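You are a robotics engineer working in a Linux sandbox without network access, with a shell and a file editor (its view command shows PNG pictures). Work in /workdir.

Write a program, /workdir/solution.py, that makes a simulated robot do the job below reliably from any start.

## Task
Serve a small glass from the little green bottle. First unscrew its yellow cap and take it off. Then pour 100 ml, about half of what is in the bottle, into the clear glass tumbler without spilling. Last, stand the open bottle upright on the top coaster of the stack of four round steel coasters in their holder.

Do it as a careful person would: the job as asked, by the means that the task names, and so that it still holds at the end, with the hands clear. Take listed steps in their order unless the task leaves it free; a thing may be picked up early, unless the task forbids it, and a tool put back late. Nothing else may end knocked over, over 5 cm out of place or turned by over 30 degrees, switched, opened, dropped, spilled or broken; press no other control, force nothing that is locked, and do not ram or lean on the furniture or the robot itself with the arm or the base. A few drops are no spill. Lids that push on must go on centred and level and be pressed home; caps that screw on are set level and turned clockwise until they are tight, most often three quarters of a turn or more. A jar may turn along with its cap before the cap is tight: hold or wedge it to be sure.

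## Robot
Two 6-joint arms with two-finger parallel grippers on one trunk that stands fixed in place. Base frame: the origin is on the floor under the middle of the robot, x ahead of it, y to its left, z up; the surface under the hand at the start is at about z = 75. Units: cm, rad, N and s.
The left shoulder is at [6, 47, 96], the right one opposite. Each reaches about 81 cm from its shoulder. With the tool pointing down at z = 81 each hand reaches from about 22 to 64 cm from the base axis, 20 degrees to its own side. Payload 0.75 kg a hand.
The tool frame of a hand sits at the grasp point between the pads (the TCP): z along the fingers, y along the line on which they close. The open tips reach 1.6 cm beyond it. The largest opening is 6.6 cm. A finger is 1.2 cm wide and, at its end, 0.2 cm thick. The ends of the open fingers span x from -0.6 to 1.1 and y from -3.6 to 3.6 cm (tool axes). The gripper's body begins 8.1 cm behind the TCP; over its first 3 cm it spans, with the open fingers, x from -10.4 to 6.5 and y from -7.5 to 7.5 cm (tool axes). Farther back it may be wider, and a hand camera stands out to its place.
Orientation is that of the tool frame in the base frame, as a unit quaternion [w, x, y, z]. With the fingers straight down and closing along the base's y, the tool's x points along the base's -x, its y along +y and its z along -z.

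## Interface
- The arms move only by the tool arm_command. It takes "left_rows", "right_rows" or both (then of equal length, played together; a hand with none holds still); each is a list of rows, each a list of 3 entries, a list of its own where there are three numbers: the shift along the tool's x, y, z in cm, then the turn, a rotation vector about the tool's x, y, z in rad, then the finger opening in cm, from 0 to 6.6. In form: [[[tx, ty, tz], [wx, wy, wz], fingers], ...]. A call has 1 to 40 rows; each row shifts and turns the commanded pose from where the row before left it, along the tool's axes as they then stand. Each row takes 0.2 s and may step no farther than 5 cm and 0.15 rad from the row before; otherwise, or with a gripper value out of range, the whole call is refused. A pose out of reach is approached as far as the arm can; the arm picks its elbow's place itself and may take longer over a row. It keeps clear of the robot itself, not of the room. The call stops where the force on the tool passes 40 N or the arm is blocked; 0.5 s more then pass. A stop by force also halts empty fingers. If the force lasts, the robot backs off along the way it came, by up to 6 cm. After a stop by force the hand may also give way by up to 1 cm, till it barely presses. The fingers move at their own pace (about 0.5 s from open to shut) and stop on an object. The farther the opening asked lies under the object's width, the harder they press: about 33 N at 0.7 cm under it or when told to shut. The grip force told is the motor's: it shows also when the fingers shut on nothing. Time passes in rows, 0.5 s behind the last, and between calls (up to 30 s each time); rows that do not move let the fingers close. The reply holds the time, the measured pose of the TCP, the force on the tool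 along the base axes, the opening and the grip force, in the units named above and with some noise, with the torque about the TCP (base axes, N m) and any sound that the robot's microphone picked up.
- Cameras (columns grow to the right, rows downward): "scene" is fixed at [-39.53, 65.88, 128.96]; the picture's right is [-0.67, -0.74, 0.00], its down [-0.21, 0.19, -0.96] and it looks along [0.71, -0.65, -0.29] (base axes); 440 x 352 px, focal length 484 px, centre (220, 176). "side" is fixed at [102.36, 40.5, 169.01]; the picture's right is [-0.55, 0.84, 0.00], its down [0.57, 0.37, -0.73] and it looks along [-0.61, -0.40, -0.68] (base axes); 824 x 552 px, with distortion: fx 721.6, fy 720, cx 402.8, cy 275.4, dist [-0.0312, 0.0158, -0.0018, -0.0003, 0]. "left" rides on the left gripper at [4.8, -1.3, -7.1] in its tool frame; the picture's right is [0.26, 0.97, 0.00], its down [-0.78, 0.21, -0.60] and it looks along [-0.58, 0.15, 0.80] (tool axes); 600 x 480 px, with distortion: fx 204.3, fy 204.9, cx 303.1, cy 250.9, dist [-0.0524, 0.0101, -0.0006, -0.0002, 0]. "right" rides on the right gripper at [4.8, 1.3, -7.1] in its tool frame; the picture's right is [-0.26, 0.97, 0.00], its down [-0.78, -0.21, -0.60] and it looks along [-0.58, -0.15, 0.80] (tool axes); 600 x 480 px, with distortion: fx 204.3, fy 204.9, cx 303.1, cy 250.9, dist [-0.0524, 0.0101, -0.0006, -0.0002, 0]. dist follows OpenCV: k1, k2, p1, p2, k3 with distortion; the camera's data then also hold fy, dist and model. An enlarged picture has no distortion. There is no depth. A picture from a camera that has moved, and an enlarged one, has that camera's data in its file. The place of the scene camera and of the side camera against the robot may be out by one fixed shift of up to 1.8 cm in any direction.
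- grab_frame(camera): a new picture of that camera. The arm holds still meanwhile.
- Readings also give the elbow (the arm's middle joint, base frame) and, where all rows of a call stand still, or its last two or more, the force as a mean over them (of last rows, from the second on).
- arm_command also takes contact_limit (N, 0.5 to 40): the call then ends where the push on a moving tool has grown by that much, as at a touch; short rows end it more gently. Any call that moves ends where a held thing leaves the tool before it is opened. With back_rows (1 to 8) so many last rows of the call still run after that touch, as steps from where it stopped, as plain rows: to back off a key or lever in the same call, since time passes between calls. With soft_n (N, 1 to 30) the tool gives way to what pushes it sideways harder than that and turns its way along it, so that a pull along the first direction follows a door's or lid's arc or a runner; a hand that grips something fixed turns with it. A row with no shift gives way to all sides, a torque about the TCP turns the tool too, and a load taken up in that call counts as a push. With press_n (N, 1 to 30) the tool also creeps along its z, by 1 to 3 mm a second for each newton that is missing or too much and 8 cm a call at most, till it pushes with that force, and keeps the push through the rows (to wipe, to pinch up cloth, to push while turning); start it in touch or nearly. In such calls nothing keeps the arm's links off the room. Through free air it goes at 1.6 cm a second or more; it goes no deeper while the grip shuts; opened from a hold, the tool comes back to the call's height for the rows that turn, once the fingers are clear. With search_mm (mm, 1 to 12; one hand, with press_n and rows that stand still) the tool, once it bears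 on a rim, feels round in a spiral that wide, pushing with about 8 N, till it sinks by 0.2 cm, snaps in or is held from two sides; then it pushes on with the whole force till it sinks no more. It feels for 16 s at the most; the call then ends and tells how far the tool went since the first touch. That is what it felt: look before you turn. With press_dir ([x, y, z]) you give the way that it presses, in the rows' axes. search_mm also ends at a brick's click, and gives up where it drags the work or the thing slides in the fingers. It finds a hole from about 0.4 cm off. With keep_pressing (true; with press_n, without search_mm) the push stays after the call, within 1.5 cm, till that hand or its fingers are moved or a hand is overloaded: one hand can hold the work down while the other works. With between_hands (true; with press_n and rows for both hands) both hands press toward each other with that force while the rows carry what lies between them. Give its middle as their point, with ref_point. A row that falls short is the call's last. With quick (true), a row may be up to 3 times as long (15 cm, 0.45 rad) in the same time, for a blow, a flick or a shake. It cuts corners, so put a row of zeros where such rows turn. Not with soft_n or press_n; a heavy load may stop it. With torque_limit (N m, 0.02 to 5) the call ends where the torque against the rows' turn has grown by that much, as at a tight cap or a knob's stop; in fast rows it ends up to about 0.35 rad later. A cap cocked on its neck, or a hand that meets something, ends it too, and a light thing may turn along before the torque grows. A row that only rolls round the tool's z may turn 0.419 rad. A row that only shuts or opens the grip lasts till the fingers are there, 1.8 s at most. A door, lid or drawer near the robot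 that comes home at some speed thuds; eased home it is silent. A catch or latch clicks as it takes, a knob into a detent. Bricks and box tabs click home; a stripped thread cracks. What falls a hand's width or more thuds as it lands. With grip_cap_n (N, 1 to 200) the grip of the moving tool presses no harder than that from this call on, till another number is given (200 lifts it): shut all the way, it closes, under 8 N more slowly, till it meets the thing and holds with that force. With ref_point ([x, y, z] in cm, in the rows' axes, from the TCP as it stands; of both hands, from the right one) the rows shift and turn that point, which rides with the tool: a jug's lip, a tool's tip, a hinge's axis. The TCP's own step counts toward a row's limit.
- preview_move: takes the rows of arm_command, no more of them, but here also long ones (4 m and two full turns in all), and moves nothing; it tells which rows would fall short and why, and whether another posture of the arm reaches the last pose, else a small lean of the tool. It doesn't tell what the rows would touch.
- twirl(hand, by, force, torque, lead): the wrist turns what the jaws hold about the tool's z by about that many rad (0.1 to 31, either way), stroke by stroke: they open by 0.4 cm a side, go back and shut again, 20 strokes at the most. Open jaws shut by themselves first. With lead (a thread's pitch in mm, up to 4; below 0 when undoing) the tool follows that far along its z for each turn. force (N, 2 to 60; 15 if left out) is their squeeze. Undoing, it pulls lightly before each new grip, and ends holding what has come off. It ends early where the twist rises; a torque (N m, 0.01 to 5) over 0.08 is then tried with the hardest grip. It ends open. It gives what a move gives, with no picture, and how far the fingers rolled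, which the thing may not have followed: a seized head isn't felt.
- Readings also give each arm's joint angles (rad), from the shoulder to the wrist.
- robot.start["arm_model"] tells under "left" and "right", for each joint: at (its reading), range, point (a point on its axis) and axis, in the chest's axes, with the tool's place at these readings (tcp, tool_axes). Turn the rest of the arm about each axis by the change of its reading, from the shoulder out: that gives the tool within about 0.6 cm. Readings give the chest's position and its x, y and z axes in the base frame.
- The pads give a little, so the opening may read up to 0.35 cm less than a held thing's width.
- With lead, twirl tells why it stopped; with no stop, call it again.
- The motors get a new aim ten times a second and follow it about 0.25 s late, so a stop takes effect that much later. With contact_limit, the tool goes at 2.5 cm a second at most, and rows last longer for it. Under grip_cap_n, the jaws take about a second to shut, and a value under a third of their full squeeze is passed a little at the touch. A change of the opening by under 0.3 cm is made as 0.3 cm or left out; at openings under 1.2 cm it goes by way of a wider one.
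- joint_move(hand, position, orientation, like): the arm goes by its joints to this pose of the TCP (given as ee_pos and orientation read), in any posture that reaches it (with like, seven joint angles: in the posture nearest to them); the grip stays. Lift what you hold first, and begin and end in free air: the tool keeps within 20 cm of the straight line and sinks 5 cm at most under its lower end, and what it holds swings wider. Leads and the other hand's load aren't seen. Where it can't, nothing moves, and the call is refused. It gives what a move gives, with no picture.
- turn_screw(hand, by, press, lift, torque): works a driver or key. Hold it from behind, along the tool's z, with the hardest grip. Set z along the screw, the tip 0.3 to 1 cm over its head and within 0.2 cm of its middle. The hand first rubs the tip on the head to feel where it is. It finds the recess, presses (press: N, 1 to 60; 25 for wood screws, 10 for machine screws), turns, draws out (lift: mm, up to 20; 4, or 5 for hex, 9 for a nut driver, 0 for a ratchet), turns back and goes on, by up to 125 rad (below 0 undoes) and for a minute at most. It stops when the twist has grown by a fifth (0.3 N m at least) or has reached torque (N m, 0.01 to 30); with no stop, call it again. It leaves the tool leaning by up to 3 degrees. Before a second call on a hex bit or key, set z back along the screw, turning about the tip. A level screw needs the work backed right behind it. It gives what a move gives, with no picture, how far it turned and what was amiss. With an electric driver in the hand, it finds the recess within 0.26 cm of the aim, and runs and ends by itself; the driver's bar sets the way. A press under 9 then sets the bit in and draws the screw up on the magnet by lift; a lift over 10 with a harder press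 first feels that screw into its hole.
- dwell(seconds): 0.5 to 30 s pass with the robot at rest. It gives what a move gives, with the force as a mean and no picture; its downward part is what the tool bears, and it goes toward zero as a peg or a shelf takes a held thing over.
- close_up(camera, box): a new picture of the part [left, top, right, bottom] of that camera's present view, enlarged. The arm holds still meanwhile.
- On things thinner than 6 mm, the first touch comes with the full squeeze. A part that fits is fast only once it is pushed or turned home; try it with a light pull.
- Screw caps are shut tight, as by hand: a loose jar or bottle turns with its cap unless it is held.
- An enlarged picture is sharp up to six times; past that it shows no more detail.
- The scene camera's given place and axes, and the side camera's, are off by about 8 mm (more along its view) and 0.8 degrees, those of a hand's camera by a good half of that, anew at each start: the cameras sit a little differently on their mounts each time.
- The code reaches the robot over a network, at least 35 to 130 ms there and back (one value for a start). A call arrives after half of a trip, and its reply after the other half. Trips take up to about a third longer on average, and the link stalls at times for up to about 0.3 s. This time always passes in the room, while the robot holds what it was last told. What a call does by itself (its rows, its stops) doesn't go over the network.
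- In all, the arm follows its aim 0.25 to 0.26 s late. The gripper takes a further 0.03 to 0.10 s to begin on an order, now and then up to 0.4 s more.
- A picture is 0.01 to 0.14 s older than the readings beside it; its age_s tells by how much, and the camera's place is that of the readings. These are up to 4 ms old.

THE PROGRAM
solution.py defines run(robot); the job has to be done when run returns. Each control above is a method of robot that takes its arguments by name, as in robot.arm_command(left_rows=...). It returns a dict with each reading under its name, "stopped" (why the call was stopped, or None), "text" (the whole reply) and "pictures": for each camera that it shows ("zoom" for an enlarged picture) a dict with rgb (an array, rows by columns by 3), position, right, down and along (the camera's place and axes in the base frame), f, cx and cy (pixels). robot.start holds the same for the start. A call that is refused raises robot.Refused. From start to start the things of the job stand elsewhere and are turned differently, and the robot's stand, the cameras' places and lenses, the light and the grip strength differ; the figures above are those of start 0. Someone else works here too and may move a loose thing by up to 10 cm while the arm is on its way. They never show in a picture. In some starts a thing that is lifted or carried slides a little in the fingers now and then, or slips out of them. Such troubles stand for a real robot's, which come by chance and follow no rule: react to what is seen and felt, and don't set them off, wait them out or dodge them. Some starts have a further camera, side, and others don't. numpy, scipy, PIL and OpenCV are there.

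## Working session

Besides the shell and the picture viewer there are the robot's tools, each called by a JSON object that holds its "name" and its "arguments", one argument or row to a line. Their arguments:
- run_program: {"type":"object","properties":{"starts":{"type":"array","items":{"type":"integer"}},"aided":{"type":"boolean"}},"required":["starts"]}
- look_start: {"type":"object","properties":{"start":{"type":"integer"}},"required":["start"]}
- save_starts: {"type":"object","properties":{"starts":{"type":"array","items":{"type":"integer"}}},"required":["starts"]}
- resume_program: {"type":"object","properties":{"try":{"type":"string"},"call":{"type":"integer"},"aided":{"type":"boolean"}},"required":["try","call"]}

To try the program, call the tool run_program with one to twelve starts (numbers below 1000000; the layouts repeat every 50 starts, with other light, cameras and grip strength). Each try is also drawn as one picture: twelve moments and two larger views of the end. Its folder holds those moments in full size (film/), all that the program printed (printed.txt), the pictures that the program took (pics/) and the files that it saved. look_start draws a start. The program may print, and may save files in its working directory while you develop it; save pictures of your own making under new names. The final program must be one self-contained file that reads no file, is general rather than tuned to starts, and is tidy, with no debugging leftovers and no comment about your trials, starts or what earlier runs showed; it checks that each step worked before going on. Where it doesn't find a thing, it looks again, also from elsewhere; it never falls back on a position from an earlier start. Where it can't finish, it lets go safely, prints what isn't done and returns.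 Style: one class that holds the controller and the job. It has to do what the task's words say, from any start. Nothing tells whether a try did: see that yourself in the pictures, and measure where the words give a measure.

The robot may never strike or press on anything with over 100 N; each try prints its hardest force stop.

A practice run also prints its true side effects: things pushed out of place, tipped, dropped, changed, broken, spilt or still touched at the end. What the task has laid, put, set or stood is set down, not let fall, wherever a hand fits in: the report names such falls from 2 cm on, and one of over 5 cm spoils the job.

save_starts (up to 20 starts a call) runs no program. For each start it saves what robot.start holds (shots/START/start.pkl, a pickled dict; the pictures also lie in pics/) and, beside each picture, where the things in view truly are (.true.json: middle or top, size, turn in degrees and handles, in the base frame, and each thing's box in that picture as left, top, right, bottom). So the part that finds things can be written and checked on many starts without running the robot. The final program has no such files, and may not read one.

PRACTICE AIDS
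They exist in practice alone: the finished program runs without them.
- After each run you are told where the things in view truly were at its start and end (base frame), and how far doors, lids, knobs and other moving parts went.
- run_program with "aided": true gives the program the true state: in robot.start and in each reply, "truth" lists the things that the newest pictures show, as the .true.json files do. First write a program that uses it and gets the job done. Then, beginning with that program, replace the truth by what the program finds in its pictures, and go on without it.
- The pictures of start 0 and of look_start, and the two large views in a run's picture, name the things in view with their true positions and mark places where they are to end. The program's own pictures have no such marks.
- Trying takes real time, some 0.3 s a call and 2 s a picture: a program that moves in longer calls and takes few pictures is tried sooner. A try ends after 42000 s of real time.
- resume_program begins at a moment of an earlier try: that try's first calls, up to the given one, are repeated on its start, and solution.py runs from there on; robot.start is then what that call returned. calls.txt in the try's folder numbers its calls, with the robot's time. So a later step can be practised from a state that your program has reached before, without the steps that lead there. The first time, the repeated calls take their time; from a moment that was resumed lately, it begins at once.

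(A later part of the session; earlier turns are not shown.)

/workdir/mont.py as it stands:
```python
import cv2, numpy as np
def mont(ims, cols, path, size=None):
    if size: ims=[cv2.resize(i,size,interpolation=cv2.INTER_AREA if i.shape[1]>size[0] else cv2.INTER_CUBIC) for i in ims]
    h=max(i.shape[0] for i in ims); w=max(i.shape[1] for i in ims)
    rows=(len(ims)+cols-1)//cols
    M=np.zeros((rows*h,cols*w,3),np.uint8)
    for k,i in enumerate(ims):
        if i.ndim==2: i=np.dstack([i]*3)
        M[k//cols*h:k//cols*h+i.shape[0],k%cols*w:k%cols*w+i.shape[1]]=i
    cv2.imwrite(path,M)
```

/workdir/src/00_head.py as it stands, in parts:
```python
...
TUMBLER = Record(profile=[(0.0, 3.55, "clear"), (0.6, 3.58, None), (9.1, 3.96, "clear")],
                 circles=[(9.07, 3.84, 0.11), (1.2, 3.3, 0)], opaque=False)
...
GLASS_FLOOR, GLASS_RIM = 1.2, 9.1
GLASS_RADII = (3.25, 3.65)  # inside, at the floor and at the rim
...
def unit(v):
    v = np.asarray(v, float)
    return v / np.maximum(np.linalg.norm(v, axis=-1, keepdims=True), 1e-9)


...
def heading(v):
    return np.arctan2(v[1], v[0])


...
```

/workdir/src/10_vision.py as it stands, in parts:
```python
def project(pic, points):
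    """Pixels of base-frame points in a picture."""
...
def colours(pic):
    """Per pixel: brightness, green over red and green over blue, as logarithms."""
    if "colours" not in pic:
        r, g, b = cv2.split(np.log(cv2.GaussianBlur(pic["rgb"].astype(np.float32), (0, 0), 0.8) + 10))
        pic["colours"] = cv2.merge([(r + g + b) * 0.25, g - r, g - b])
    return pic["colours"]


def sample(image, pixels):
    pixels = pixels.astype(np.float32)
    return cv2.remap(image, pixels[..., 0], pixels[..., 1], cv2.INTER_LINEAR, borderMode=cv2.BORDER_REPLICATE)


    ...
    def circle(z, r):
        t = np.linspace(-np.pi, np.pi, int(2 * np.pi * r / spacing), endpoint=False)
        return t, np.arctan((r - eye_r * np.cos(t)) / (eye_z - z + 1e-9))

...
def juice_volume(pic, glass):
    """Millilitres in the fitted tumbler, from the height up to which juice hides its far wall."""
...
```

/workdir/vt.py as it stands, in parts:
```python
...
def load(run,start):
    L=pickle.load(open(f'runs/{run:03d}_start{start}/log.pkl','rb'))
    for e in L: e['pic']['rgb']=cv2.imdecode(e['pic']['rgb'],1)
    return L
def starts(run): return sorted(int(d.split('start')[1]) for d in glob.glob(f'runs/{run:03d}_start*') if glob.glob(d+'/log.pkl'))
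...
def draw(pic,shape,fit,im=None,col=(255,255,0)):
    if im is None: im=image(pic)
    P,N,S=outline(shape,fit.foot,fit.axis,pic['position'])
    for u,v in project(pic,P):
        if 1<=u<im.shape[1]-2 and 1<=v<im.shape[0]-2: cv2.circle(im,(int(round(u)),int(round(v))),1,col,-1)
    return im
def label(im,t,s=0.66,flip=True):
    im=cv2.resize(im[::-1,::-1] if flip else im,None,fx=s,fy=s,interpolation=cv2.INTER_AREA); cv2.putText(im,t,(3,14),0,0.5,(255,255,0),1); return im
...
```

{"name": "run_program", "arguments": {
  "starts": [4,5,6,8,11,12,13,19],
  "aided": true
}}

```text
start 4: the program ran to its end; ended at 238 s after 226 calls; force stops 0; side effects: none; picture: runs/024_start4/film.png
truly, at the start (base frame, cm): smoothie bottle middle [35.6, -3.4, 82.4], turned 47.0 degrees; tumbler middle [46.5, 4.4, 79.6], turned 167.0 degrees; steel coaster middle [46.0, 19.0, 77.7], turned -90.0 degrees; lid middle [35.6, -3.4, 89.4], turned 47.0 degrees; steel coaster middle [46.0, 19.0, 77.0], turned -90.0 degrees; steel coaster middle [46.0, 19.0, 76.3], turned -90.0 degrees; steel coaster middle [46.0, 19.0, 75.6], turned -90.0 degrees; paper tissue middle [27.3, 42.5, 87.3], its own corners [[26.3, 44.9, 81.0], [28.1, 39.9, 81.0], [28.4, 39.6, 93.5], [26.4, 45.6, 93.5]], 5% lying open; coaster holder middle [46.0, 19.0, 76.8], turned -90.0 degrees; tissue box middle [27.2, 42.5, 81.4], turned -70.0 degrees; marble paperweight middle [63.5, 11.9, 78.6], turned -80.0 degrees
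truly, at the end (base frame, cm): smoothie bottle middle [46.1, 18.8, 85.5], turned 92.0 degrees; tumbler middle [46.5, 4.4, 79.6], turned 167.0 degrees; steel coaster middle [46.0, 19.0, 77.7], turned -90.0 degrees; lid middle [35.3, -4.0, 75.7], turned 121.0 degrees; steel coaster middle [46.0, 19.0, 77.0], turned -90.0 degrees; steel coaster middle [46.0, 19.0, 76.3], turned -90.0 degrees; steel coaster middle [46.0, 19.0, 75.6], turned -90.0 degrees; coaster holder middle [46.0, 19.0, 76.8], turned -90.0 degrees; paper tissue middle [27.3, 42.5, 87.3], its own corners [[26.3, 44.9, 81.0], [28.1, 39.9, 81.0], [28.4, 39.6, 93.5], [26.4, 45.6, 93.5]], 5% lying open; marble paperweight middle [63.5, 11.9, 78.6], turned -80.0 degrees; tissue box middle [27.2, 42.5, 81.4], turned -70.0 degrees
truly, parts that move: near keyboard tab key slides from 0 (shut) to 4 (open) mm: -0 at the start, -0 to -0 on the way, -0 at the end; near keyboard caps key slides from 0 (shut) to 4 (open) mm: -0 at the start, -0 to -0 on the way, -0 at the end; near keyboard ctrl key slides from 0 (shut) to 4 (open) mm: -0 at the start, -0 to -0 on the way, -0 at the end; near keyboard shift key slides from 0 (shut) to 4 (open) mm: -0 at the start, -0 to -0 on the way, -0 at the end; near keyboard fn key slides from 0 (shut) to 4 (open) mm: -0 at the start, -0 to -0 on the way, -0 at the end; steel waste bin lid turns from 0 (shut) to 95 (open) degrees: -0 at the start, -0 to -0 on the way, -0 at the end; near keyboard escape key slides from 0 (shut) to 4 (open) mm: -0 at the start, -0 to -0 on the way, -0 at the end; near keyboard alt key slides from 0 (shut) to 4 (open) mm: -0 at the start, -0 to -0 on the way, -0 at the end
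About 100 ml are in the tumbler.
Done: unscrewing the cap
Done: pouring 100 ml
Done: standing the bottle on the coasters

start 5: the program ran to its end; ended at 263 s after 239 calls; force stops 0; side effects: none; picture: runs/024_start5/film.png
truly, at the start (base frame, cm): smoothie bottle middle [45.4, 9.5, 82.4], turned -13.0 degrees; tumbler middle [55.7, 5.9, 79.6], turned 152.0 degrees; steel coaster middle [46.0, 19.0, 77.7], turned -90.0 degrees; lid middle [45.4, 9.5, 89.4], turned -13.0 degrees; paper tissue middle [27.3, 42.5, 87.3], its own corners [[26.3, 44.9, 81.0], [28.1, 39.9, 81.0], [28.5, 39.6, 93.5], [26.4, 45.6, 93.5]], 5% lying open; steel coaster middle [46.0, 19.0, 77.0], turned -90.0 degrees; steel coaster middle [46.0, 19.0, 76.3], turned -90.0 degrees; steel coaster middle [46.0, 19.0, 75.6], turned -90.0 degrees; tissue box middle [27.2, 42.5, 81.4], turned -70.0 degrees; coaster holder middle [46.0, 19.0, 76.8], turned -90.0 degrees
truly, at the end (base frame, cm): smoothie bottle middle [46.0, 18.6, 85.5], turned 4.0 degrees; tumbler middle [55.7, 5.9, 79.6], turned 152.0 degrees; steel coaster middle [46.0, 19.0, 77.7], turned -90.0 degrees; lid middle [35.0, -3.7, 75.7], turned 37.0 degrees; steel coaster middle [46.0, 19.0, 77.0], turned -90.0 degrees; steel coaster middle [46.0, 19.0, 76.3], turned -90.0 degrees; steel coaster middle [46.0, 19.0, 75.6], turned -90.0 degrees; coaster holder middle [46.0, 19.0, 76.8], turned -90.0 degrees; paper tissue middle [27.3, 42.5, 87.3], its own corners [[26.3, 44.9, 81.0], [28.1, 39.9, 81.0], [28.5, 39.6, 93.5], [26.4, 45.6, 93.5]], 5% lying open; tissue box middle [27.2, 42.5, 81.4], turned -70.0 degrees; marble paperweight middle [66.6, 21.0, 78.6], turned -80.0 degrees
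truly, parts that move: desk lamp arm turns from 0 (shut) to 60 (open) degrees: -0 at the start, -0 to -0 on the way, -0 at the end; wooden lamp tag turns from -8 (shut) to 68 (open) degrees: -0 at the start, -0 to -0 on the way, -0 at the end; near keyboard escape key slides from 0 (shut) to 4 (open) mm: -0 at the start, -0 to -0 on the way, -0 at the end; near keyboard accent key slides from 0 (shut) to 4 (open) mm: -0 at the start, -0 to -0 on the way, -0 at the end; near keyboard tab key slides from 0 (shut) to 4 (open) mm: -0 at the start, -0 to -0 on the way, -0 at the end; near keyboard caps key slides from 0 (shut) to 4 (open) mm: -0 at the start, -0 to -0 on the way, -0 at the end; near keyboard function one key slides from 0 (shut) to 4 (open) mm: -0 at the start, -0 to -0 on the way, -0 at the end; near keyboard one key slides from 0 (shut) to 4 (open) mm: -0 at the start, -0 to -0 on the way, -0 at the end
About 94 ml are in the tumbler.
Done: unscrewing the cap
Done: pouring 100 ml
Done: standing the bottle on the coasters

start 6: the program ran to its end; ended at 265 s after 240 calls; force stops 0; side effects: none; picture: runs/024_start6/film.png
truly, at the start (base frame, cm): smoothie bottle middle [40.4, -11.3, 82.4], turned -97.0 degrees; tumbler middle [50.7, -0.9, 79.6], turned 176.0 degrees; steel coaster middle [46.0, 14.0, 77.7], turned -90.0 degrees; lid middle [40.4, -11.3, 89.4], turned -97.0 degrees; paper tissue middle [27.3, 37.5, 87.3], its own corners [[26.3, 39.9, 81.0], [28.1, 34.9, 81.0], [28.5, 34.6, 93.5], [26.4, 40.6, 93.5]], 5% lying open; steel coaster middle [46.0, 14.0, 77.0], turned -90.0 degrees; steel coaster middle [46.0, 14.0, 76.3], turned -90.0 degrees; steel coaster middle [46.0, 14.0, 75.6], turned -90.0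 degrees; coaster holder middle [46.0, 14.0, 76.8], turned -90.0 degrees; tissue box middle [27.2, 37.5, 81.4], turned -70.0 degrees
truly, at the end (base frame, cm): smoothie bottle middle [46.3, 13.8, 85.5], turned -57.0 degrees; tumbler middle [50.7, -0.9, 79.6], turned 176.0 degrees; steel coaster middle [46.0, 13.9, 77.7], turned -90.0 degrees; lid middle [37.7, 6.9, 75.7], turned -163.0 degrees; steel coaster middle [46.0, 13.9, 77.0], turned -90.0 degrees; paper tissue middle [27.3, 37.5, 87.3], its own corners [[26.3, 39.9, 81.0], [28.1, 34.9, 81.0], [28.5, 34.6, 93.5], [26.4, 40.6, 93.5]], 5% lying open; steel coaster middle [46.0, 13.9, 76.3], turned -90.0 degrees; steel coaster middle [46.0, 14.0, 75.6], turned -90.0 degrees; coaster holder middle [46.0, 14.0, 76.8], turned -90.0 degrees; tissue box middle [27.2, 37.5, 81.4], turned -70.0 degrees; marble paperweight middle [63.5, 7.6, 78.6], turned -80.0 degrees; potted ivy middle [37.0, 58.2, 84.1], turned -90.0 degrees
truly, parts that move: near keyboard ctrl key slides from 0 (shut) to 4 (open) mm: -0 at the start, -0 to -0 on the way, -0 at the end; near keyboard caps key slides from 0 (shut) to 4 (open) mm: -0 at the start, -0 to -0 on the way, -0 at the end; near keyboard shift key slides from 0 (shut) to 4 (open) mm: -0 at the start, -0 to -0 on the way, -0 at the end; near keyboard tab key slides from 0 (shut) to 4 (open) mm: -0 at the start, -0 to -0 on the way, -0 at the end; near keyboard accent key slides from 0 (shut) to 4 (open) mm: -0 at the start, -0 to -0 on the way, -0 at the end; near keyboard escape key slides from 0 (shut) to 4 (open) mm: -0 at the start, -0 to -0 on the way, -0 at the end; near keyboard function one key slides from 0 (shut) to 4 (open) mm: -0 at the start, -0 to -0 on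 the way, -0 at the end; near keyboard one key slides from 0 (shut) to 4 (open) mm: -0 at the start, -0 to -0 on the way, -0 at the end
About 97 ml are in the tumbler.
Done: unscrewing the cap
Done: pouring 100 ml
Done: standing the bottle on the coasters

start 8: the program ran to its end; ended at 297 s after 261 calls; force stops 1, the hardest at 40 N; side effects: none; picture: runs/024_start8/film.png
truly, at the start (base frame, cm): smoothie bottle middle [47.6, -3.8, 82.4], turned -130.0 degrees; tumbler middle [58.9, -1.6, 79.6], turned 49.0 degrees; steel coaster middle [46.0, 14.0, 77.7], turned -90.0 degrees; lid middle [47.6, -3.8, 89.4], turned -130.0 degrees; paper tissue middle [27.3, 37.5, 87.3], its own corners [[26.3, 39.9, 81.0], [28.1, 34.9, 81.0], [28.4, 34.6, 93.5], [26.4, 40.6, 93.5]], 5% lying open; steel coaster middle [46.0, 14.0, 77.0], turned -90.0 degrees; steel coaster middle [46.0, 14.0, 76.3], turned -90.0 degrees; steel coaster middle [46.0, 14.0, 75.6], turned -90.0 degrees; coaster holder middle [46.0, 14.0, 76.8], turned -90.0 degrees; tissue box middle [27.2, 37.5, 81.4], turned -70.0 degrees; marble paperweight middle [68.0, 16.0, 78.6], turned -80.0 degrees
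truly, at the end (base frame, cm): smoothie bottle middle [46.0, 14.0, 85.5], turned -94.0 degrees; tumbler middle [58.9, -1.6, 79.6], turned 49.0 degrees; steel coaster middle [46.0, 14.0, 77.7], turned -90.0 degrees; lid middle [38.1, 6.8, 75.7], turned 67.0 degrees; steel coaster middle [46.0, 14.0, 77.0], turned -90.0 degrees; paper tissue middle [27.3, 37.5, 87.3], its own corners [[26.3, 39.9, 81.0], [28.1, 34.9, 81.0], [28.4, 34.6, 93.5], [26.4, 40.6, 93.5]], 5% lying open; steel coaster middle [46.0, 14.0, 76.3], turned -90.0 degrees; steel coaster middle [46.0, 14.0, 75.6], turned -90.0 degrees; coaster holder middle [46.0, 14.0, 76.8], turned -90.0 degrees; tissue box middle [27.2, 37.5, 81.4], turned -70.0 degrees; marble paperweight middle [68.0, 16.0, 78.6], turned -80.0 degrees; potted ivy middle [37.0, 58.2, 84.1], turned -90.0 degrees
truly, parts that move: desk lamp arm turns from 0 (shut) to 60 (open) degrees: -0 at the start, -0 to -0 on the way, -0 at the end; wooden lamp tag turns from -8 (shut) to 68 (open) degrees: -0 at the start, -0 to -0 on the way, -0 at the end; near keyboard ctrl key slides from 0 (shut) to 4 (open) mm: -0 at the start, -0 to -0 on the way, -0 at the end; near keyboard caps key slides from 0 (shut) to 4 (open) mm: -0 at the start, -0 to -0 on the way, -0 at the end; near keyboard accent key slides from 0 (shut) to 4 (open) mm: -0 at the start, -0 to -0 on the way, -0 at the end; near keyboard tab key slides from 0 (shut) to 4 (open) mm: -0 at the start, -0 to -0 on the way, -0 at the end; near keyboard escape key slides from 0 (shut) to 4 (open) mm: -0 at the start, -0 to -0 on the way, -0 at the end; near keyboard shift key slides from 0 (shut) to 4 (open) mm: -0 at the start, -0 to -0 on the way, -0 at the end
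About 96 ml are in the tumbler.
Done: unscrewing the cap
Done: pouring 100 ml
Done: standing the bottle on the coasters

start 11: the program ran to its end; ended at 249 s after 222 calls; force stops 0; side effects: none; picture: runs/024_start11/film.png
truly, at the start (base frame, cm): smoothie bottle middle [40.2, -4.9, 82.4], turned -169.0 degrees; tumbler middle [53.5, -0.8, 79.6], turned -48.0 degrees; steel coaster middle [46.0, 14.0, 77.7], turned -90.0 degrees; lid middle [40.2, -4.9, 89.4], turned -169.0 degrees; paper tissue middle [27.3, 37.5, 87.3], its own corners [[26.3, 39.9, 81.0], [28.1, 34.9, 81.0], [28.4, 34.6, 93.5], [26.4, 40.6, 93.5]], 5% lying open; steel coaster middle [46.0, 14.0, 77.0], turned -90.0 degrees; steel coaster middle [46.0, 14.0, 76.3], turned -90.0 degrees; steel coaster middle [46.0, 14.0, 75.6], turned -90.0 degrees; coaster holder middle [46.0, 14.0, 76.8], turned -90.0 degrees; tissue box middle [27.2, 37.5, 81.4], turned -70.0 degrees; marble paperweight middle [63.5, 20.8, 78.6], turned -80.0 degrees
truly, at the end (base frame, cm): smoothie bottle middle [46.4, 14.2, 85.5], turned -132.0 degrees; tumbler middle [53.5, -0.8, 79.6], turned -48.0 degrees; steel coaster middle [46.0, 14.0, 77.7], turned -90.0 degrees; lid middle [36.9, -5.1, 75.7], turned -117.0 degrees; paper tissue middle [27.3, 37.5, 87.3], its own corners [[26.3, 39.9, 81.0], [28.1, 34.9, 81.0], [28.4, 34.6, 93.5], [26.4, 40.6, 93.5]], 5% lying open; steel coaster middle [46.0, 14.0, 77.0], turned -90.0 degrees; steel coaster middle [46.0, 14.0, 76.3], turned -90.0 degrees; steel coaster middle [46.0, 14.0, 75.6], turned -90.0 degrees; coaster holder middle [46.0, 14.0, 76.8], turned -90.0 degrees; tissue box middle [27.2, 37.5, 81.4], turned -70.0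 degrees; marble paperweight middle [63.5, 20.8, 78.6], turned -80.0 degrees; potted ivy middle [37.0, 58.2, 84.1], turned -90.0 degrees; near keyboard ctrl key middle [76.3, 0.1, 76.9], slid to -0.0 (shut 0.0, open 0.4)
truly, parts that move: near keyboard accent key slides from 0 (shut) to 4 (open) mm: -0 at the start, -0 to -0 on the way, -0 at the end; near keyboard ctrl key slides from 0 (shut) to 4 (open) mm: -0 at the start, -0 to -0 on the way, -0 at the end; near keyboard tab key slides from 0 (shut) to 4 (open) mm: -0 at the start, -0 to -0 on the way, -0 at the end; near keyboard escape key slides from 0 (shut) to 4 (open) mm: -0 at the start, -0 to -0 on the way, -0 at the end; near keyboard caps key slides from 0 (shut) to 4 (open) mm: -0 at the start, -0 to -0 on the way, -0 at the end; near keyboard shift key slides from 0 (shut) to 4 (open) mm: -0 at the start, -0 to -0 on the way, -0 at the end; near keyboard fn key slides from 0 (shut) to 4 (open) mm: -0 at the start, -0 to -0 on the way, -0 at the end; near keyboard alt key slides from 0 (shut) to 4 (open) mm: -0 at the start, -0 to -0 on the way, -0 at the end
About 98 ml are in the tumbler.
Done: unscrewing the cap
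Done: pouring 100 ml
Done: standing the bottle on the coasters

start 12: the program ran to its end; ended at 361 s after 337 calls; force stops 1, the hardest at 40 N; side effects: none; picture: runs/024_start12/film.png
truly, at the start (base frame, cm): smoothie bottle middle [46.2, 1.8, 82.4], turned -152.0 degrees; tumbler middle [59.7, -7.1, 79.6], turned 90.0 degrees; steel coaster middle [46.0, 14.0, 77.7], turned -90.0 degrees; lid middle [46.2, 1.8, 89.4], turned -152.0 degrees; paper tissue middle [27.3, 37.5, 87.3], its own corners [[26.3, 39.9, 81.0], [28.1, 34.9, 81.0], [28.4, 34.6, 93.5], [26.4, 40.6, 93.5]], 5% lying open; steel coaster middle [46.0, 14.0, 77.0], turned -90.0 degrees; steel coaster middle [46.0, 14.0, 76.3], turned -90.0 degrees; steel coaster middle [46.0, 14.0, 75.6], turned -90.0 degrees; coaster holder middle [46.0, 14.0, 76.8], turned -90.0 degrees; tissue box middle [27.2, 37.5, 81.4], turned -70.0 degrees; marble paperweight middle [63.5, 19.0, 78.6], turned -80.0 degrees; potted ivy middle [37.0, 58.2, 84.1], turned -90.0 degrees
truly, at the end (base frame, cm): smoothie bottle middle [46.1, 13.7, 85.5], turned -118.0 degrees; tumbler middle [59.7, -7.1, 79.6], turned 90.0 degrees; steel coaster middle [46.0, 13.9, 77.7], turned -90.0 degrees; lid middle [38.2, 5.9, 75.7], turned 43.0 degrees; steel coaster middle [46.0, 13.9, 77.0], turned -90.0 degrees; steel coaster middle [46.0, 14.0, 76.3], turned -90.0 degrees; steel coaster middle [46.0, 14.0, 75.6], turned -90.0 degrees; coaster holder middle [46.0, 14.0, 76.8], turned -90.0 degrees; paper tissue middle [27.3, 37.5, 87.3], its own corners [[26.3, 39.9, 81.0], [28.1, 34.9, 81.0], [28.4, 34.6, 93.5], [26.4, 40.6, 93.5]], 5% lying open; tissue box middle [27.2, 37.5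, 81.4], turned -70.0 degrees; marble paperweight middle [63.5, 19.0, 78.6], turned -80.0 degrees; near keyboard accent key middle [75.9, 5.9, 77.1], slid to -0.0 (shut 0.0, open 0.4); near keyboard ctrl key middle [76.3, -1.7, 76.9], slid to -0.0 (shut 0.0, open 0.4); near keyboard tab key middle [76.4, 4.0, 77.0], slid to -0.0 (shut 0.0, open 0.4); potted ivy middle [37.0, 58.2, 84.1], turned -90.0 degrees; near keyboard escape key middle [75.9, 8.4, 77.2], slid to -0.0 (shut 0.0, open 0.4)
truly, parts that move: near keyboard ctrl key slides from 0 (shut) to 4 (open) mm: -0 at the start, -0 to -0 on the way, -0 at the end; near keyboard caps key slides from 0 (shut) to 4 (open) mm: -0 at the start, -0 to -0 on the way, -0 at the end; near keyboard shift key slides from 0 (shut) to 4 (open) mm: -0 at the start, -0 to -0 on the way, -0 at the end; near keyboard tab key slides from 0 (shut) to 4 (open) mm: -0 at the start, -0 to -0 on the way, -0 at the end; near keyboard accent key slides from 0 (shut) to 4 (open) mm: -0 at the start, -0 to -0 on the way, -0 at the end; near keyboard escape key slides from 0 (shut) to 4 (open) mm: -0 at the start, -0 to -0 on the way, -0 at the end; desk lamp arm turns from 0 (shut) to 60 (open) degrees: -0 at the start, -0 to -0 on the way, -0 at the end; wooden lamp tag turns from -8 (shut) to 68 (open) degrees: -0 at the start, -0 to -0 on the way, -0 at the end
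Mishap: the bottle has slid in the fingers
Mishap: the bottle has slipped out of the fingers
About 97 ml are in the tumbler.
Done: unscrewing the cap
Done: pouring 100 ml
Done: standing the bottle on the coasters

start 13: the program ran to its end; ended at 287 s after 265 calls; force stops 0; side effects: none; picture: runs/024_start13/film.png
truly, at the start (base frame, cm): smoothie bottle middle [36.1, -11.5, 82.4], turned -63.0 degrees; tumbler middle [57.6, -2.2, 79.6], turned -149.0 degrees; steel coaster middle [46.0, 14.0, 77.7], turned -90.0 degrees; lid middle [36.1, -11.5, 89.4], turned -63.0 degrees; paper tissue middle [27.3, 37.5, 87.3], its own corners [[26.3, 39.9, 81.0], [28.1, 34.9, 81.0], [28.4, 34.6, 93.5], [26.4, 40.6, 93.5]], 5% lying open; steel coaster middle [46.0, 14.0, 77.0], turned -90.0 degrees; steel coaster middle [46.0, 14.0, 76.3], turned -90.0 degrees; steel coaster middle [46.0, 14.0, 75.6], turned -90.0 degrees; coaster holder middle [46.0, 14.0, 76.8], turned -90.0 degrees; tissue box middle [27.2, 37.5, 81.4], turned -70.0 degrees
truly, at the end (base frame, cm): smoothie bottle middle [46.3, 13.9, 85.5], turned -22.0 degrees; tumbler middle [57.6, -2.2, 79.6], turned -149.0 degrees; steel coaster middle [46.0, 14.0, 77.7], turned -90.0 degrees; lid middle [38.7, 7.1, 75.7], turned -141.0 degrees; steel coaster middle [46.0, 14.0, 77.0], turned -90.0 degrees; paper tissue middle [27.3, 37.5, 87.3], its own corners [[26.3, 39.9, 81.0], [28.1, 34.9, 81.0], [28.4, 34.6, 93.5], [26.4, 40.6, 93.5]], 5% lying open; steel coaster middle [46.0, 14.0, 76.3], turned -90.0 degrees; steel coaster middle [46.0, 14.0, 75.6], turned -90.0 degrees; coaster holder middle [46.0, 14.0, 76.8], turned -90.0 degrees; tissue box middle [27.2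, 37.5, 81.4], turned -70.0 degrees; marble paperweight middle [68.1, 16.0, 78.6], turned -80.0 degrees; potted ivy middle [37.0, 58.2, 84.1], turned -90.0 degrees
truly, parts that move: near keyboard escape key slides from 0 (shut) to 4 (open) mm: -0 at the start, -0 to -0 on the way, -0 at the end; near keyboard accent key slides from 0 (shut) to 4 (open) mm: -0 at the start, -0 to -0 on the way, -0 at the end; near keyboard tab key slides from 0 (shut) to 4 (open) mm: -0 at the start, -0 to -0 on the way, -0 at the end; near keyboard caps key slides from 0 (shut) to 4 (open) mm: -0 at the start, -0 to -0 on the way, -0 at the end; steel waste bin lid turns from 0 (shut) to 95 (open) degrees: -0 at the start, -0 to -0 on the way, -0 at the end; near keyboard function one key slides from 0 (shut) to 4 (open) mm: -0 at the start, -0 to -0 on the way, -0 at the end; near keyboard one key slides from 0 (shut) to 4 (open) mm: -0 at the start, -0 to -0 on the way, -0 at the end; desk lamp arm turns from 0 (shut) to 60 (open) degrees: -0 at the start, -0 to -0 on the way, -0 at the end
About 98 ml are in the tumbler.
Done: unscrewing the cap
Done: pouring 100 ml
Done: standing the bottle on the coasters

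start 19: the program ran to its end; ended at 407 s after 359 calls; force stops 0; side effects: none; picture: runs/024_start19/film.png
truly, at the start (base frame, cm): smoothie bottle middle [39.9, -8.6, 82.4], turned -150.0 degrees; tumbler middle [57.6, -1.2, 79.6], turned -40.0 degrees; steel coaster middle [46.0, 14.0, 77.7], turned -90.0 degrees; lid middle [39.9, -8.6, 89.4], turned -150.0 degrees; steel coaster middle [46.0, 14.0, 77.0], turned -90.0 degrees; steel coaster middle [46.0, 14.0, 76.3], turned -90.0 degrees; steel coaster middle [46.0, 14.0, 75.6], turned -90.0 degrees; coaster holder middle [46.0, 14.0, 76.8], turned -90.0 degrees; paper tissue middle [27.3, 37.5, 87.3], its own corners [[26.3, 39.9, 81.0], [28.1, 34.9, 81.0], [28.4, 34.6, 93.5], [26.4, 40.6, 93.5]], 5% lying open; tissue box middle [27.2, 37.5, 81.4], turned -70.0 degrees; marble paperweight middle [63.5, 20.3, 78.6], turned -80.0 degrees
truly, at the end (base frame, cm): smoothie bottle middle [46.3, 13.6, 85.5], turned -145.0 degrees; tumbler middle [57.6, -1.2, 79.6], turned -40.0 degrees; steel coaster middle [46.2, 13.9, 77.7], turned -90.0 degrees; lid middle [38.3, -5.6, 75.7], turned -95.0 degrees; steel coaster middle [46.1, 13.9, 77.0], turned -90.0 degrees; steel coaster middle [46.1, 14.0, 76.3], turned -90.0 degrees; steel coaster middle [46.0, 14.0, 75.6], turned -90.0 degrees; coaster holder middle [46.0, 14.0, 76.8], turned -90.0 degrees; paper tissue middle [27.3, 37.5, 87.3], its own corners [[26.3, 39.9, 81.0], [28.1, 34.9, 81.0], [28.4, 34.6, 93.5], [26.4, 40.6, 93.5]], 5% lying open; tissue box middle [27.2, 37.5, 81.4], turned -70.0 degrees; marble paperweight middle [63.5, 20.3, 78.6], turned -80.0 degrees; near keyboard ctrl key middle [76.3, -0.4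, 76.9], slid to -0.0 (shut 0.0, open 0.4); near keyboard accent key middle [75.9, 7.2, 77.1], slid to -0.0 (shut 0.0, open 0.4); potted ivy middle [37.0, 58.2, 84.1], turned -90.0 degrees; near keyboard tab key middle [76.4, 5.3, 77.0], slid to -0.0 (shut 0.0, open 0.4); near keyboard caps key middle [76.7, 3.5, 77.0], slid to -0.0 (shut 0.0, open 0.4)
truly, parts that move: near keyboard ctrl key slides from 0 (shut) to 4 (open) mm: -0 at the start, -0 to -0 on the way, -0 at the end; near keyboard accent key slides from 0 (shut) to 4 (open) mm: -0 at the start, -0 to -0 on the way, -0 at the end; near keyboard tab key slides from 0 (shut) to 4 (open) mm: -0 at the start, -0 to -0 on the way, -0 at the end; near keyboard caps key slides from 0 (shut) to 4 (open) mm: -0 at the start, -0 to -0 on the way, -0 at the end; near keyboard shift key slides from 0 (shut) to 4 (open) mm: -0 at the start, -0 to -0 on the way, -0 at the end; near keyboard escape key slides from 0 (shut) to 4 (open) mm: -0 at the start, -0 to -0 on the way, -0 at the end; near keyboard fn key slides from 0 (shut) to 4 (open) mm: -0 at the start, -0 to -0 on the way, -0 at the end; near keyboard function one key slides from 0 (shut) to 4 (open) mm: -0 at the start, -0 to -0 on the way, -0 at the end
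Mishap: the bottle has slid in the fingers
About 94 ml are in the tumbler.
Done: unscrewing the cap
Done: pouring 100 ml
Done: standing the bottle on the coasters
```

```bash
cd /workdir
cat > rep.py <<'EOF'
import sys,glob,re
for d in sorted(glob.glob(f'runs/{int(sys.argv[1]):03d}_start*')):
    T=open(d+'/notes.txt').read().split('\n'); print('==',d[5:])
    g=[re.search(r'gauge (\S+) tilt (\S+)',l).groups() for l in T if ' gauge ' in l]
    print('  ',' '.join(f'{float(a):.0f}@{float(b):.1f}' for a,b in g if float(a)>0))
    hs=[float(re.search(r'grip h(\S+)',l)[1]) for l in T if ' grip h' in l]; print('   hmax',max(hs,default=0),'nofit',sum('NOFIT' in l for l in T),'minq',{k:min([float(re.search(r' q(\d\.\d+)',l)[1]) for l in T if k in l and re.search(r' q\d\.',l)],default=0) for k in('refit','cmp tum','cmp coa',' bottle q')})
    for l in T:
        if re.search('STOP|RECOVER|SOUND|UNSCREW False|CRASH| force ',l): print('  ',l[:170])
EOF
python3 rep.py 24
```

```text
== 024_start11
   4@72.9 12@74.0 26@76.6 45@78.6 59@80.2 66@81.2 81@82.1 87@82.5 95@83.5 100@82.9 98@74.7
   hmax 5.62 nofit 0 minq {'refit': 0.35, 'cmp tum': 0.54, 'cmp coa': 0.52, ' bottle q': 0.59}
== 024_start12
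   7@75.2 24@77.3 45@80.4 58@82.3 74@83.1 81@84.0 91@83.9 94@83.9 97@83.9 92@74.7 96@84.3 100@84.9 97@75.1
   hmax 10.59 nofit 0 minq {'refit': 0.39, 'cmp tum': 0.59, 'cmp coa': 0.61, ' bottle q': 0.55}
   [42.8 w113 p18] RECOVER the bottle has slid in the fingers
   [52.0 w133 p20] RECOVER the bottle has slid in the fingers
   [128.7 w267 p45]  force left 30 [38.22  7.52 93.11] [-0.87  0.86  0.81 -0.04  1.57  2.87]
   [196.8 w411 p53] STOP arm_command stopped in row 3 (right hand): the force on the tool passed its limit at 40 N (the readings are from after the stop); the commanded pose
== 024_start13
   3@71.8 7@74.0 24@75.6 43@77.6 54@78.8 68@81.0 86@82.6 96@82.1 96@81.5 102@83.1 98@73.6
   hmax 5.55 nofit 0 minq {'refit': 0.52, 'cmp tum': 0.58, 'cmp coa': 0.56, ' bottle q': 0.55}
== 024_start19
   11@73.9 22@75.5 40@78.6 70@81.4 76@80.2 84@81.8 89@82.7 97@82.2 91@73.2 100@82.6 94@73.6
   hmax 7.23 nofit 0 minq {'refit': 0.47, 'cmp tum': 0.59, 'cmp coa': 0.59, ' bottle q': 0.59}
   [197.5 w651 p62] RECOVER the bottle has slid in the fingers
== 024_start4
   1@73.8 23@77.4 25@79.9 50@82.0 61@82.7 88@84.8 89@84.5 99@85.3 100@75.6
   hmax 5.59 nofit 0 minq {'refit': 0.48, 'cmp tum': 0.57, 'cmp coa': 0.61, ' bottle q': 0.49}
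== 024_start5
   20@74.7 29@76.4 47@78.4 63@80.4 78@81.1 85@81.1 87@82.5 98@82.5 94@73.5
   hmax 5.45 nofit 0 minq {'refit': 0.38, 'cmp tum': 0.54, 'cmp coa': 0.59, ' bottle q': 0.51}
== 024_start6
   17@75.4 33@77.0 54@79.0 64@80.7 81@81.7 90@81.7 96@81.9 99@82.0 97@73.3
   hmax 5.61 nofit 0 minq {'refit': 0.44, 'cmp tum': 0.56, 'cmp coa': 0.61, ' bottle q': 0.59}
== 024_start8
   1@72.5 12@74.0 34@76.8 50@78.3 72@81.5 82@80.7 87@81.6 94@81.6 98@82.2 96@72.7
   hmax 5.73 nofit 0 minq {'refit': 0.44, 'cmp tum': 0.56, 'cmp coa': 0.53, ' bottle q': 0.51}
   [141.3 w307 p34] STOP arm_command stopped in row 3 (right hand): the force on the tool passed its limit at 40 N (the readings are from after the stop); the commanded pose
```

```bash
cd /workdir && cat > t_gv.py <<'EOF'
from vt import *
ims=[]
for spec in sys.argv[1].split(';'):
    run,st,k=spec.split(' ',2); L=load(int(run),int(st)); G=[e for e in L if e['tag']=='gauge']
    for j in eval(k):
        e=G[j]; glass=e['fits'][0][1]; pic=e['pic']; v=juice_volume(pic,glass); im=draw(pic,TUMBLER,glass)
        side = unit(np.cross(glass.axis, glass.foot - pic["position"])); turns=np.linspace(-1,1,31)
        out=np.outer(np.cos(turns), np.cross(side, glass.axis)) + np.outer(np.sin(turns), side)
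        hs=np.arange(GLASS_FLOOR,GLASS_RIM,0.02); r=np.interp(hs,(GLASS_FLOOR,GLASS_RIM),GLASS_RADII); wall=glass.foot+np.outer(hs,glass.axis)+out[:,None]*r[:,None]
        px=project(pic,wall); ju=sample(colours(pic),px)[...,1:].sum(2)>0.45; lv=np.cumsum(ju-0.5,1).argmax(1)
        for i,l in enumerate(lv): cv2.circle(im,tuple(px[i,l].round().astype(int).tolist()),2,(0,0,255),-1)
        ims.append(label(im,f"s{st} t{e['t']} {v:.0f}",0.66))
mont(ims,4,'v/h.png')
EOF
python3 t_gv.py "24 19 [-6,-5,-4,-1];24 5 [-6,-5,-4,-1];24 12 [-6,-5,-4,-1]"
```

```text
(no output)
```

View /workdir/v/h.png

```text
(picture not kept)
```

```bash
cd /workdir && sed -n '/TAKE_BOTTLE/,/^\[10[0-9]/p' runs/024_start12/notes.txt | head -52 | grep -v "^ " | cut -c1-190
```

```text
[39.0 w105 p17] TAKE_BOTTLE  R [46.72  1.49 80.65] [ 1.03  1.44 -0.01 -0.51  0.02] helper [ 27.77  19.02 108.16] B[46.3, 1.8, 82.4] tilt 0
[42.8 w113 p18]  grip h7.99 [-0.91 -0.01 -0.42]  4.91
[42.8 w113 p18] Traceback (most recent call last):
RuntimeError: the bottle has slid in the fingers

[42.8 w113 p18] RECOVER the bottle has slid in the fingers
[44.8 w116 p18]  fingers left 6.6 6.61 at [ 27.78  19.05 108.18] moved [0.01 0.02 0.  ] B[46.1, 1.5, 82.4] tilt 1 lid [46.1, 1.6, 89.4]
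[45.6 w118 p18] LET_GO  R [47.01  1.83 83.7 ] [ 0.97  1.45 -0.01 -0.47  0.02] helper [ 28.07  19.05 107.85] B[46.1, 1.5, 82.4] tilt 1
[48.9 w126 p19]  grip h8.85 [-0.89 -0.01 -0.45]  4.91
[50.5 w130 p20]  grip h10.59 [-0.89 -0.03 -0.45]  5.08
[52.0 w133 p20] RECOVER the bottle has slid in the fingers
[53.2 w134 p20]  fingers left 6.6 6.61 at [ 28.17  18.92 107.99] moved [ 0.   -0.02  0.02] B[46.1, 0.4, 82.5] tilt 2 lid [46.3, 0.5, 89.5]
[54.0 w136 p20] LET_GO  R [47.29  1.01 86.27] [ 0.9   1.48 -0.02 -0.45  0.  ] helper [ 28.05  19.06 107.81] B[46.1, 0.4, 82.5] tilt 2
[56.2 w139 p20]  fingers right 6.6 6.61 at [47.29  1.01 86.29] moved [0.   0.   0.02] B[45.9, 0.1, 82.4] tilt 0 lid [45.9, 0.1, 89.4]
[61.4 w145 p20] LET_GO  R [ 28.1  -19.2  108.21] [-0.26  1.93 -0.1   0.73  0.13] helper [ 27.93  19.13 107.67] B[45.9, 0.1, 82.4] tilt 0
[62.2 w151 p25]  see l tumbler
[62.2 w153 p25]  see l coasters q0.83 e[-0.07  1.43 -0.71] a2.5 0.80
[62.2 w156 p25]  see l bottle q0.65 e[ 1.25  1.2  -0.45] a3.7 0.65 0.64 0.62
[70.3 w168 p30]  see r tumbler q0.65 e[0.79 0.52 1.05] a2.3 0.62
[70.3 w170 p30]  see r coasters q0.61 e[-0.01  0.38  0.18] a1.7 0.59 0.58
[70.3 w173 p30]  see r bottle q0.70 e[-0.67 -0.2   0.48] a1.9 0.69 0.67 0.67
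[81.2 w187 p35]  see l tumbler q0.60 e[0.49 0.36 0.38] a3.2 0.52 0.50
[81.2 w187 p35] survey tumbler [0.64 0.44] coasters [-0.04  0.91] bottle [0.29 0.5 ]
[86.0 w191 p36]  see r bottle q0.73 e[ 0.02 -0.31  0.18] a2.0 0.73
[86.0 w193 p37]  see r tumbler q0.50 e[ 0.61 -0.23  0.84] a2.0
[91.2 w198 p38]  see r bottle q0.67 e[ 0.3  -0.67  0.06] a3.2 0.42
[93.5 w202 p39]  see r bottle q0.64 e[ 0.33 -0.6   0.14] a3.3 0.39 0.39
[95.9 w205 p40]  see r bottle q0.59 e[ 0.33 -0.56  0.26] a2.6 0.39
[99.3 w209 p40]  fingers right 4.0 5.18 at [46.36 -0.33 80.62] moved [ 0.02  0.12 -0.06] B[46.0, 0.1, 82.4] tilt 0 lid [46.0, 0.1, 89.4]
[99.3 w209 p40] TAKE_BOTTLE  R [46.36 -0.33 80.62] [ 1.    1.52 -0.04 -0.55  0.04] helper [ 45.39  26.19 108.94] B[46.0, 0.1, 82.4] tilt 0
[101.4 w214 p41]  grip h5.33 [-0.9   0.   -0.43]  5.18
[324.9 w2463 p148] TAKE_BOTTLE  L [37.52 -0.9  79.75] [ 0.92  1.69  0.07 -0.6  -0.1 ] helper [ 27.66 -19.56 108.52] B[36.4, -1.2, 82.4] tilt 0
[326.7 w2468 p149]  grip h5.26 [-0.91 -0.01 -0.42]  5.08
[329.3 w2474 p150]  grip h5.39 [-0.91 -0.01 -0.41]  5.02
[331.0 w2479 p151]  grip h5.43 [-0.91 -0.   -0.41]  5.0
[333.4 w2484 p152]  grip h5.38 [-0.91 -0.01 -0.41]  5.0
[335.1 w2488 p153]  grip h5.43 [-0.91 -0.   -0.4 ]  5.0
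[338.3 w2494 p154]  grip h5.37 [-0.91 -0.01 -0.41]  5.0
[338.3 w2494 p154] CARRY  L [46.01 14.82 85.86] [ 0.66  1.93 -0.65 -0.65  0.29] helper [ 27.65 -19.55 108.72] B[44.9, 14.6, 88.5] tilt 0
[342.2 w2501 p155]  see r coasters q0.53 e[ 0.74 -0.68  0.27] a1.0 0.52
[342.2 w2501 p155] WATCH  L [45.97 14.89 85.91] [ 0.66  1.94 -0.65 -0.65  0.29] helper [37.47  0.16 97.71] B[44.9, 14.6, 88.6] tilt 0
[342.2 w2503 p156]  cmp coasters q0.68 dplace [ 0.73  0.17 -0.7 ] daxis 1.4 tilt 1.5 mid [-1.11  0.61 11.41] true (array([-1.1,  0.6, 13.6]), 0)
[344.7 w2507 p157]  cmp coasters q0.68 dplace [-0.    0.01  0.03] daxis 0.3 tilt 0.4 mid [ 0.08  0.07 10.34] true (array([ 0.1,  0.1, 12.6]), 1)
[345.9 w2510 p158]  cmp coasters q0.64 dplace [0.03 0.02 0.02] daxis 0.1 tilt 0.3 mid [ 0.   -0.12  9.92] true (array([ 0. , -0.1, 12.1]), 1)
```

```bash
cd /workdir && cat > t_g4.py <<'EOF'
from vt import *
def cols(pic,glass):
    side = unit(np.cross(glass.axis, glass.foot - pic["position"])); turns=np.linspace(-1,1,31)
    out=np.outer(np.cos(turns), np.cross(side, glass.axis)) + np.outer(np.sin(turns), side)
    hs=np.arange(GLASS_FLOOR,GLASS_RIM,0.02); r=np.interp(hs,(GLASS_FLOOR,GLASS_RIM),GLASS_RADII); wall=glass.foot+np.outer(hs,glass.axis)+out[:,None]*r[:,None]
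    return sample(colours(pic),project(pic,wall)),r
for run in (17,21,23,24):
  for st in starts(run):
    L=load(run,st); G=[e for e in L if e['tag']=='gauge' and e.get('fits')]
    if len(G)<20: continue
    out=[]
    for e in G[-6:]:
        C,r=cols(e['pic'],e['fits'][0][1]); vol=lambda l:0.02*np.pi*(r[:int(l)]**2).sum()
        j=C[...,1:].sum(2)>0.45; a=np.sort(np.cumsum(j-0.5,1).argmax(1)); b=np.sort(np.cumsum((j&(C[...,1]<0.15))-0.5,1).argmax(1))
        out.append((vol(a[7:-7].mean()),vol(b[12:-4].mean())))
    out=np.array(out); J=C[:,20:110].reshape(-1,3); az=np.degrees(heading(e['pic']['position']-e['fits'][0][1].foot))
    e0=G[0]; C0,_=cols(e0['pic'],e0['fits'][0][1]); hol='left' if e['hand']=='right' else 'right'; p=e['pose'][hol][0]
    print(run,st,'run',out[:3].mean(0),'set',out[3:].mean(0),'u',np.percentile(J[:,1],[2,50,98]),'sum',np.percentile(J[:,1:].sum(1),[2,50]),'bg',np.percentile(C0[...,1:].sum(2),[50,95]),'off',round(az-np.degrees(heading(p-e['places']['tumbler']))+540)%360-180)
EOF
python3 t_g4.py
```

```text
17 3 run [76.94 77.89] set [104.27 105.72] u [-0.48 -0.33 -0.27] sum [0.43 1.24] bg [-0.28 -0.01] off -31
21 0 run [101.11 104.25] set [104.73 104.97] u [-0.33 -0.3  -0.28] sum [0.8  1.08] bg [-0.27 -0.1 ] off 42
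21 1 run [102.31 104.73] set [102.06 103.52] u [-0.46 -0.36 -0.12] sum [0.04 1.14] bg [-0.16  0.12] off -28
23 0 run [ 98.2  100.62] set [96.51 97.  ] u [-0.37 -0.3  -0.28] sum [0.69 1.05] bg [-0.27 -0.13] off 42
23 2 run [104.  105.7] set [102.06 102.06] u [-0.34 -0.32 -0.3 ] sum [0.65 0.98] bg [-0.31 -0.12] off 31
23 7 run [ 99.17 101.1 ] set [ 99.89 100.61] u [-0.51 -0.36 -0.32] sum [0.59 0.94] bg [-0.31  0.01] off 40
23 15 run [111.05 113.24] set [110.8  111.53] u [-0.52 -0.36 -0.28] sum [0.09 0.98] bg [-0.32 -0.27] off 35
24 4 run [ 99.41 101.83] set [100.13 102.06] u [-0.5  -0.33 -0.3 ] sum [0.57 0.87] bg [-0.26  0.02] off 45
24 5 run [97.48 98.92] set [94.11 94.59] u [-0.4  -0.32 -0.3 ] sum [0.66 0.98] bg [-0.29 -0.12] off 35
24 6 run [ 98.92 100.37] set [97.   97.24] u [-0.53 -0.37 -0.34] sum [0.55 0.96] bg [-0.32 -0.02] off 39
24 8 run [97.72 98.68] set [96.27 97.  ] u [-0.58 -0.37 -0.32] sum [0.49 1.1 ] bg [-0.3   0.02] off -30
24 11 run [ 99.65 100.13] set [97.72 97.72] u [-0.57 -0.35 -0.31] sum [0.44 1.13] bg [-0.27  0.11] off 24
24 12 run [100.37 102.06] set [97.24 98.44] u [-0.49 -0.35 -0.31] sum [0.41 1.08] bg [-0.26  0.12] off -26
24 13 run [102.55 104.24] set [97.72 99.89] u [-0.5  -0.35 -0.3 ] sum [0.52 1.15] bg [-0.31 -0.08] off -38
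24 19 run [ 99.65 101.58] set [93.63 95.31] u [-0.48 -0.31 -0.26] sum [0.46 1.07] bg [-0.33 -0.04] off -31
```

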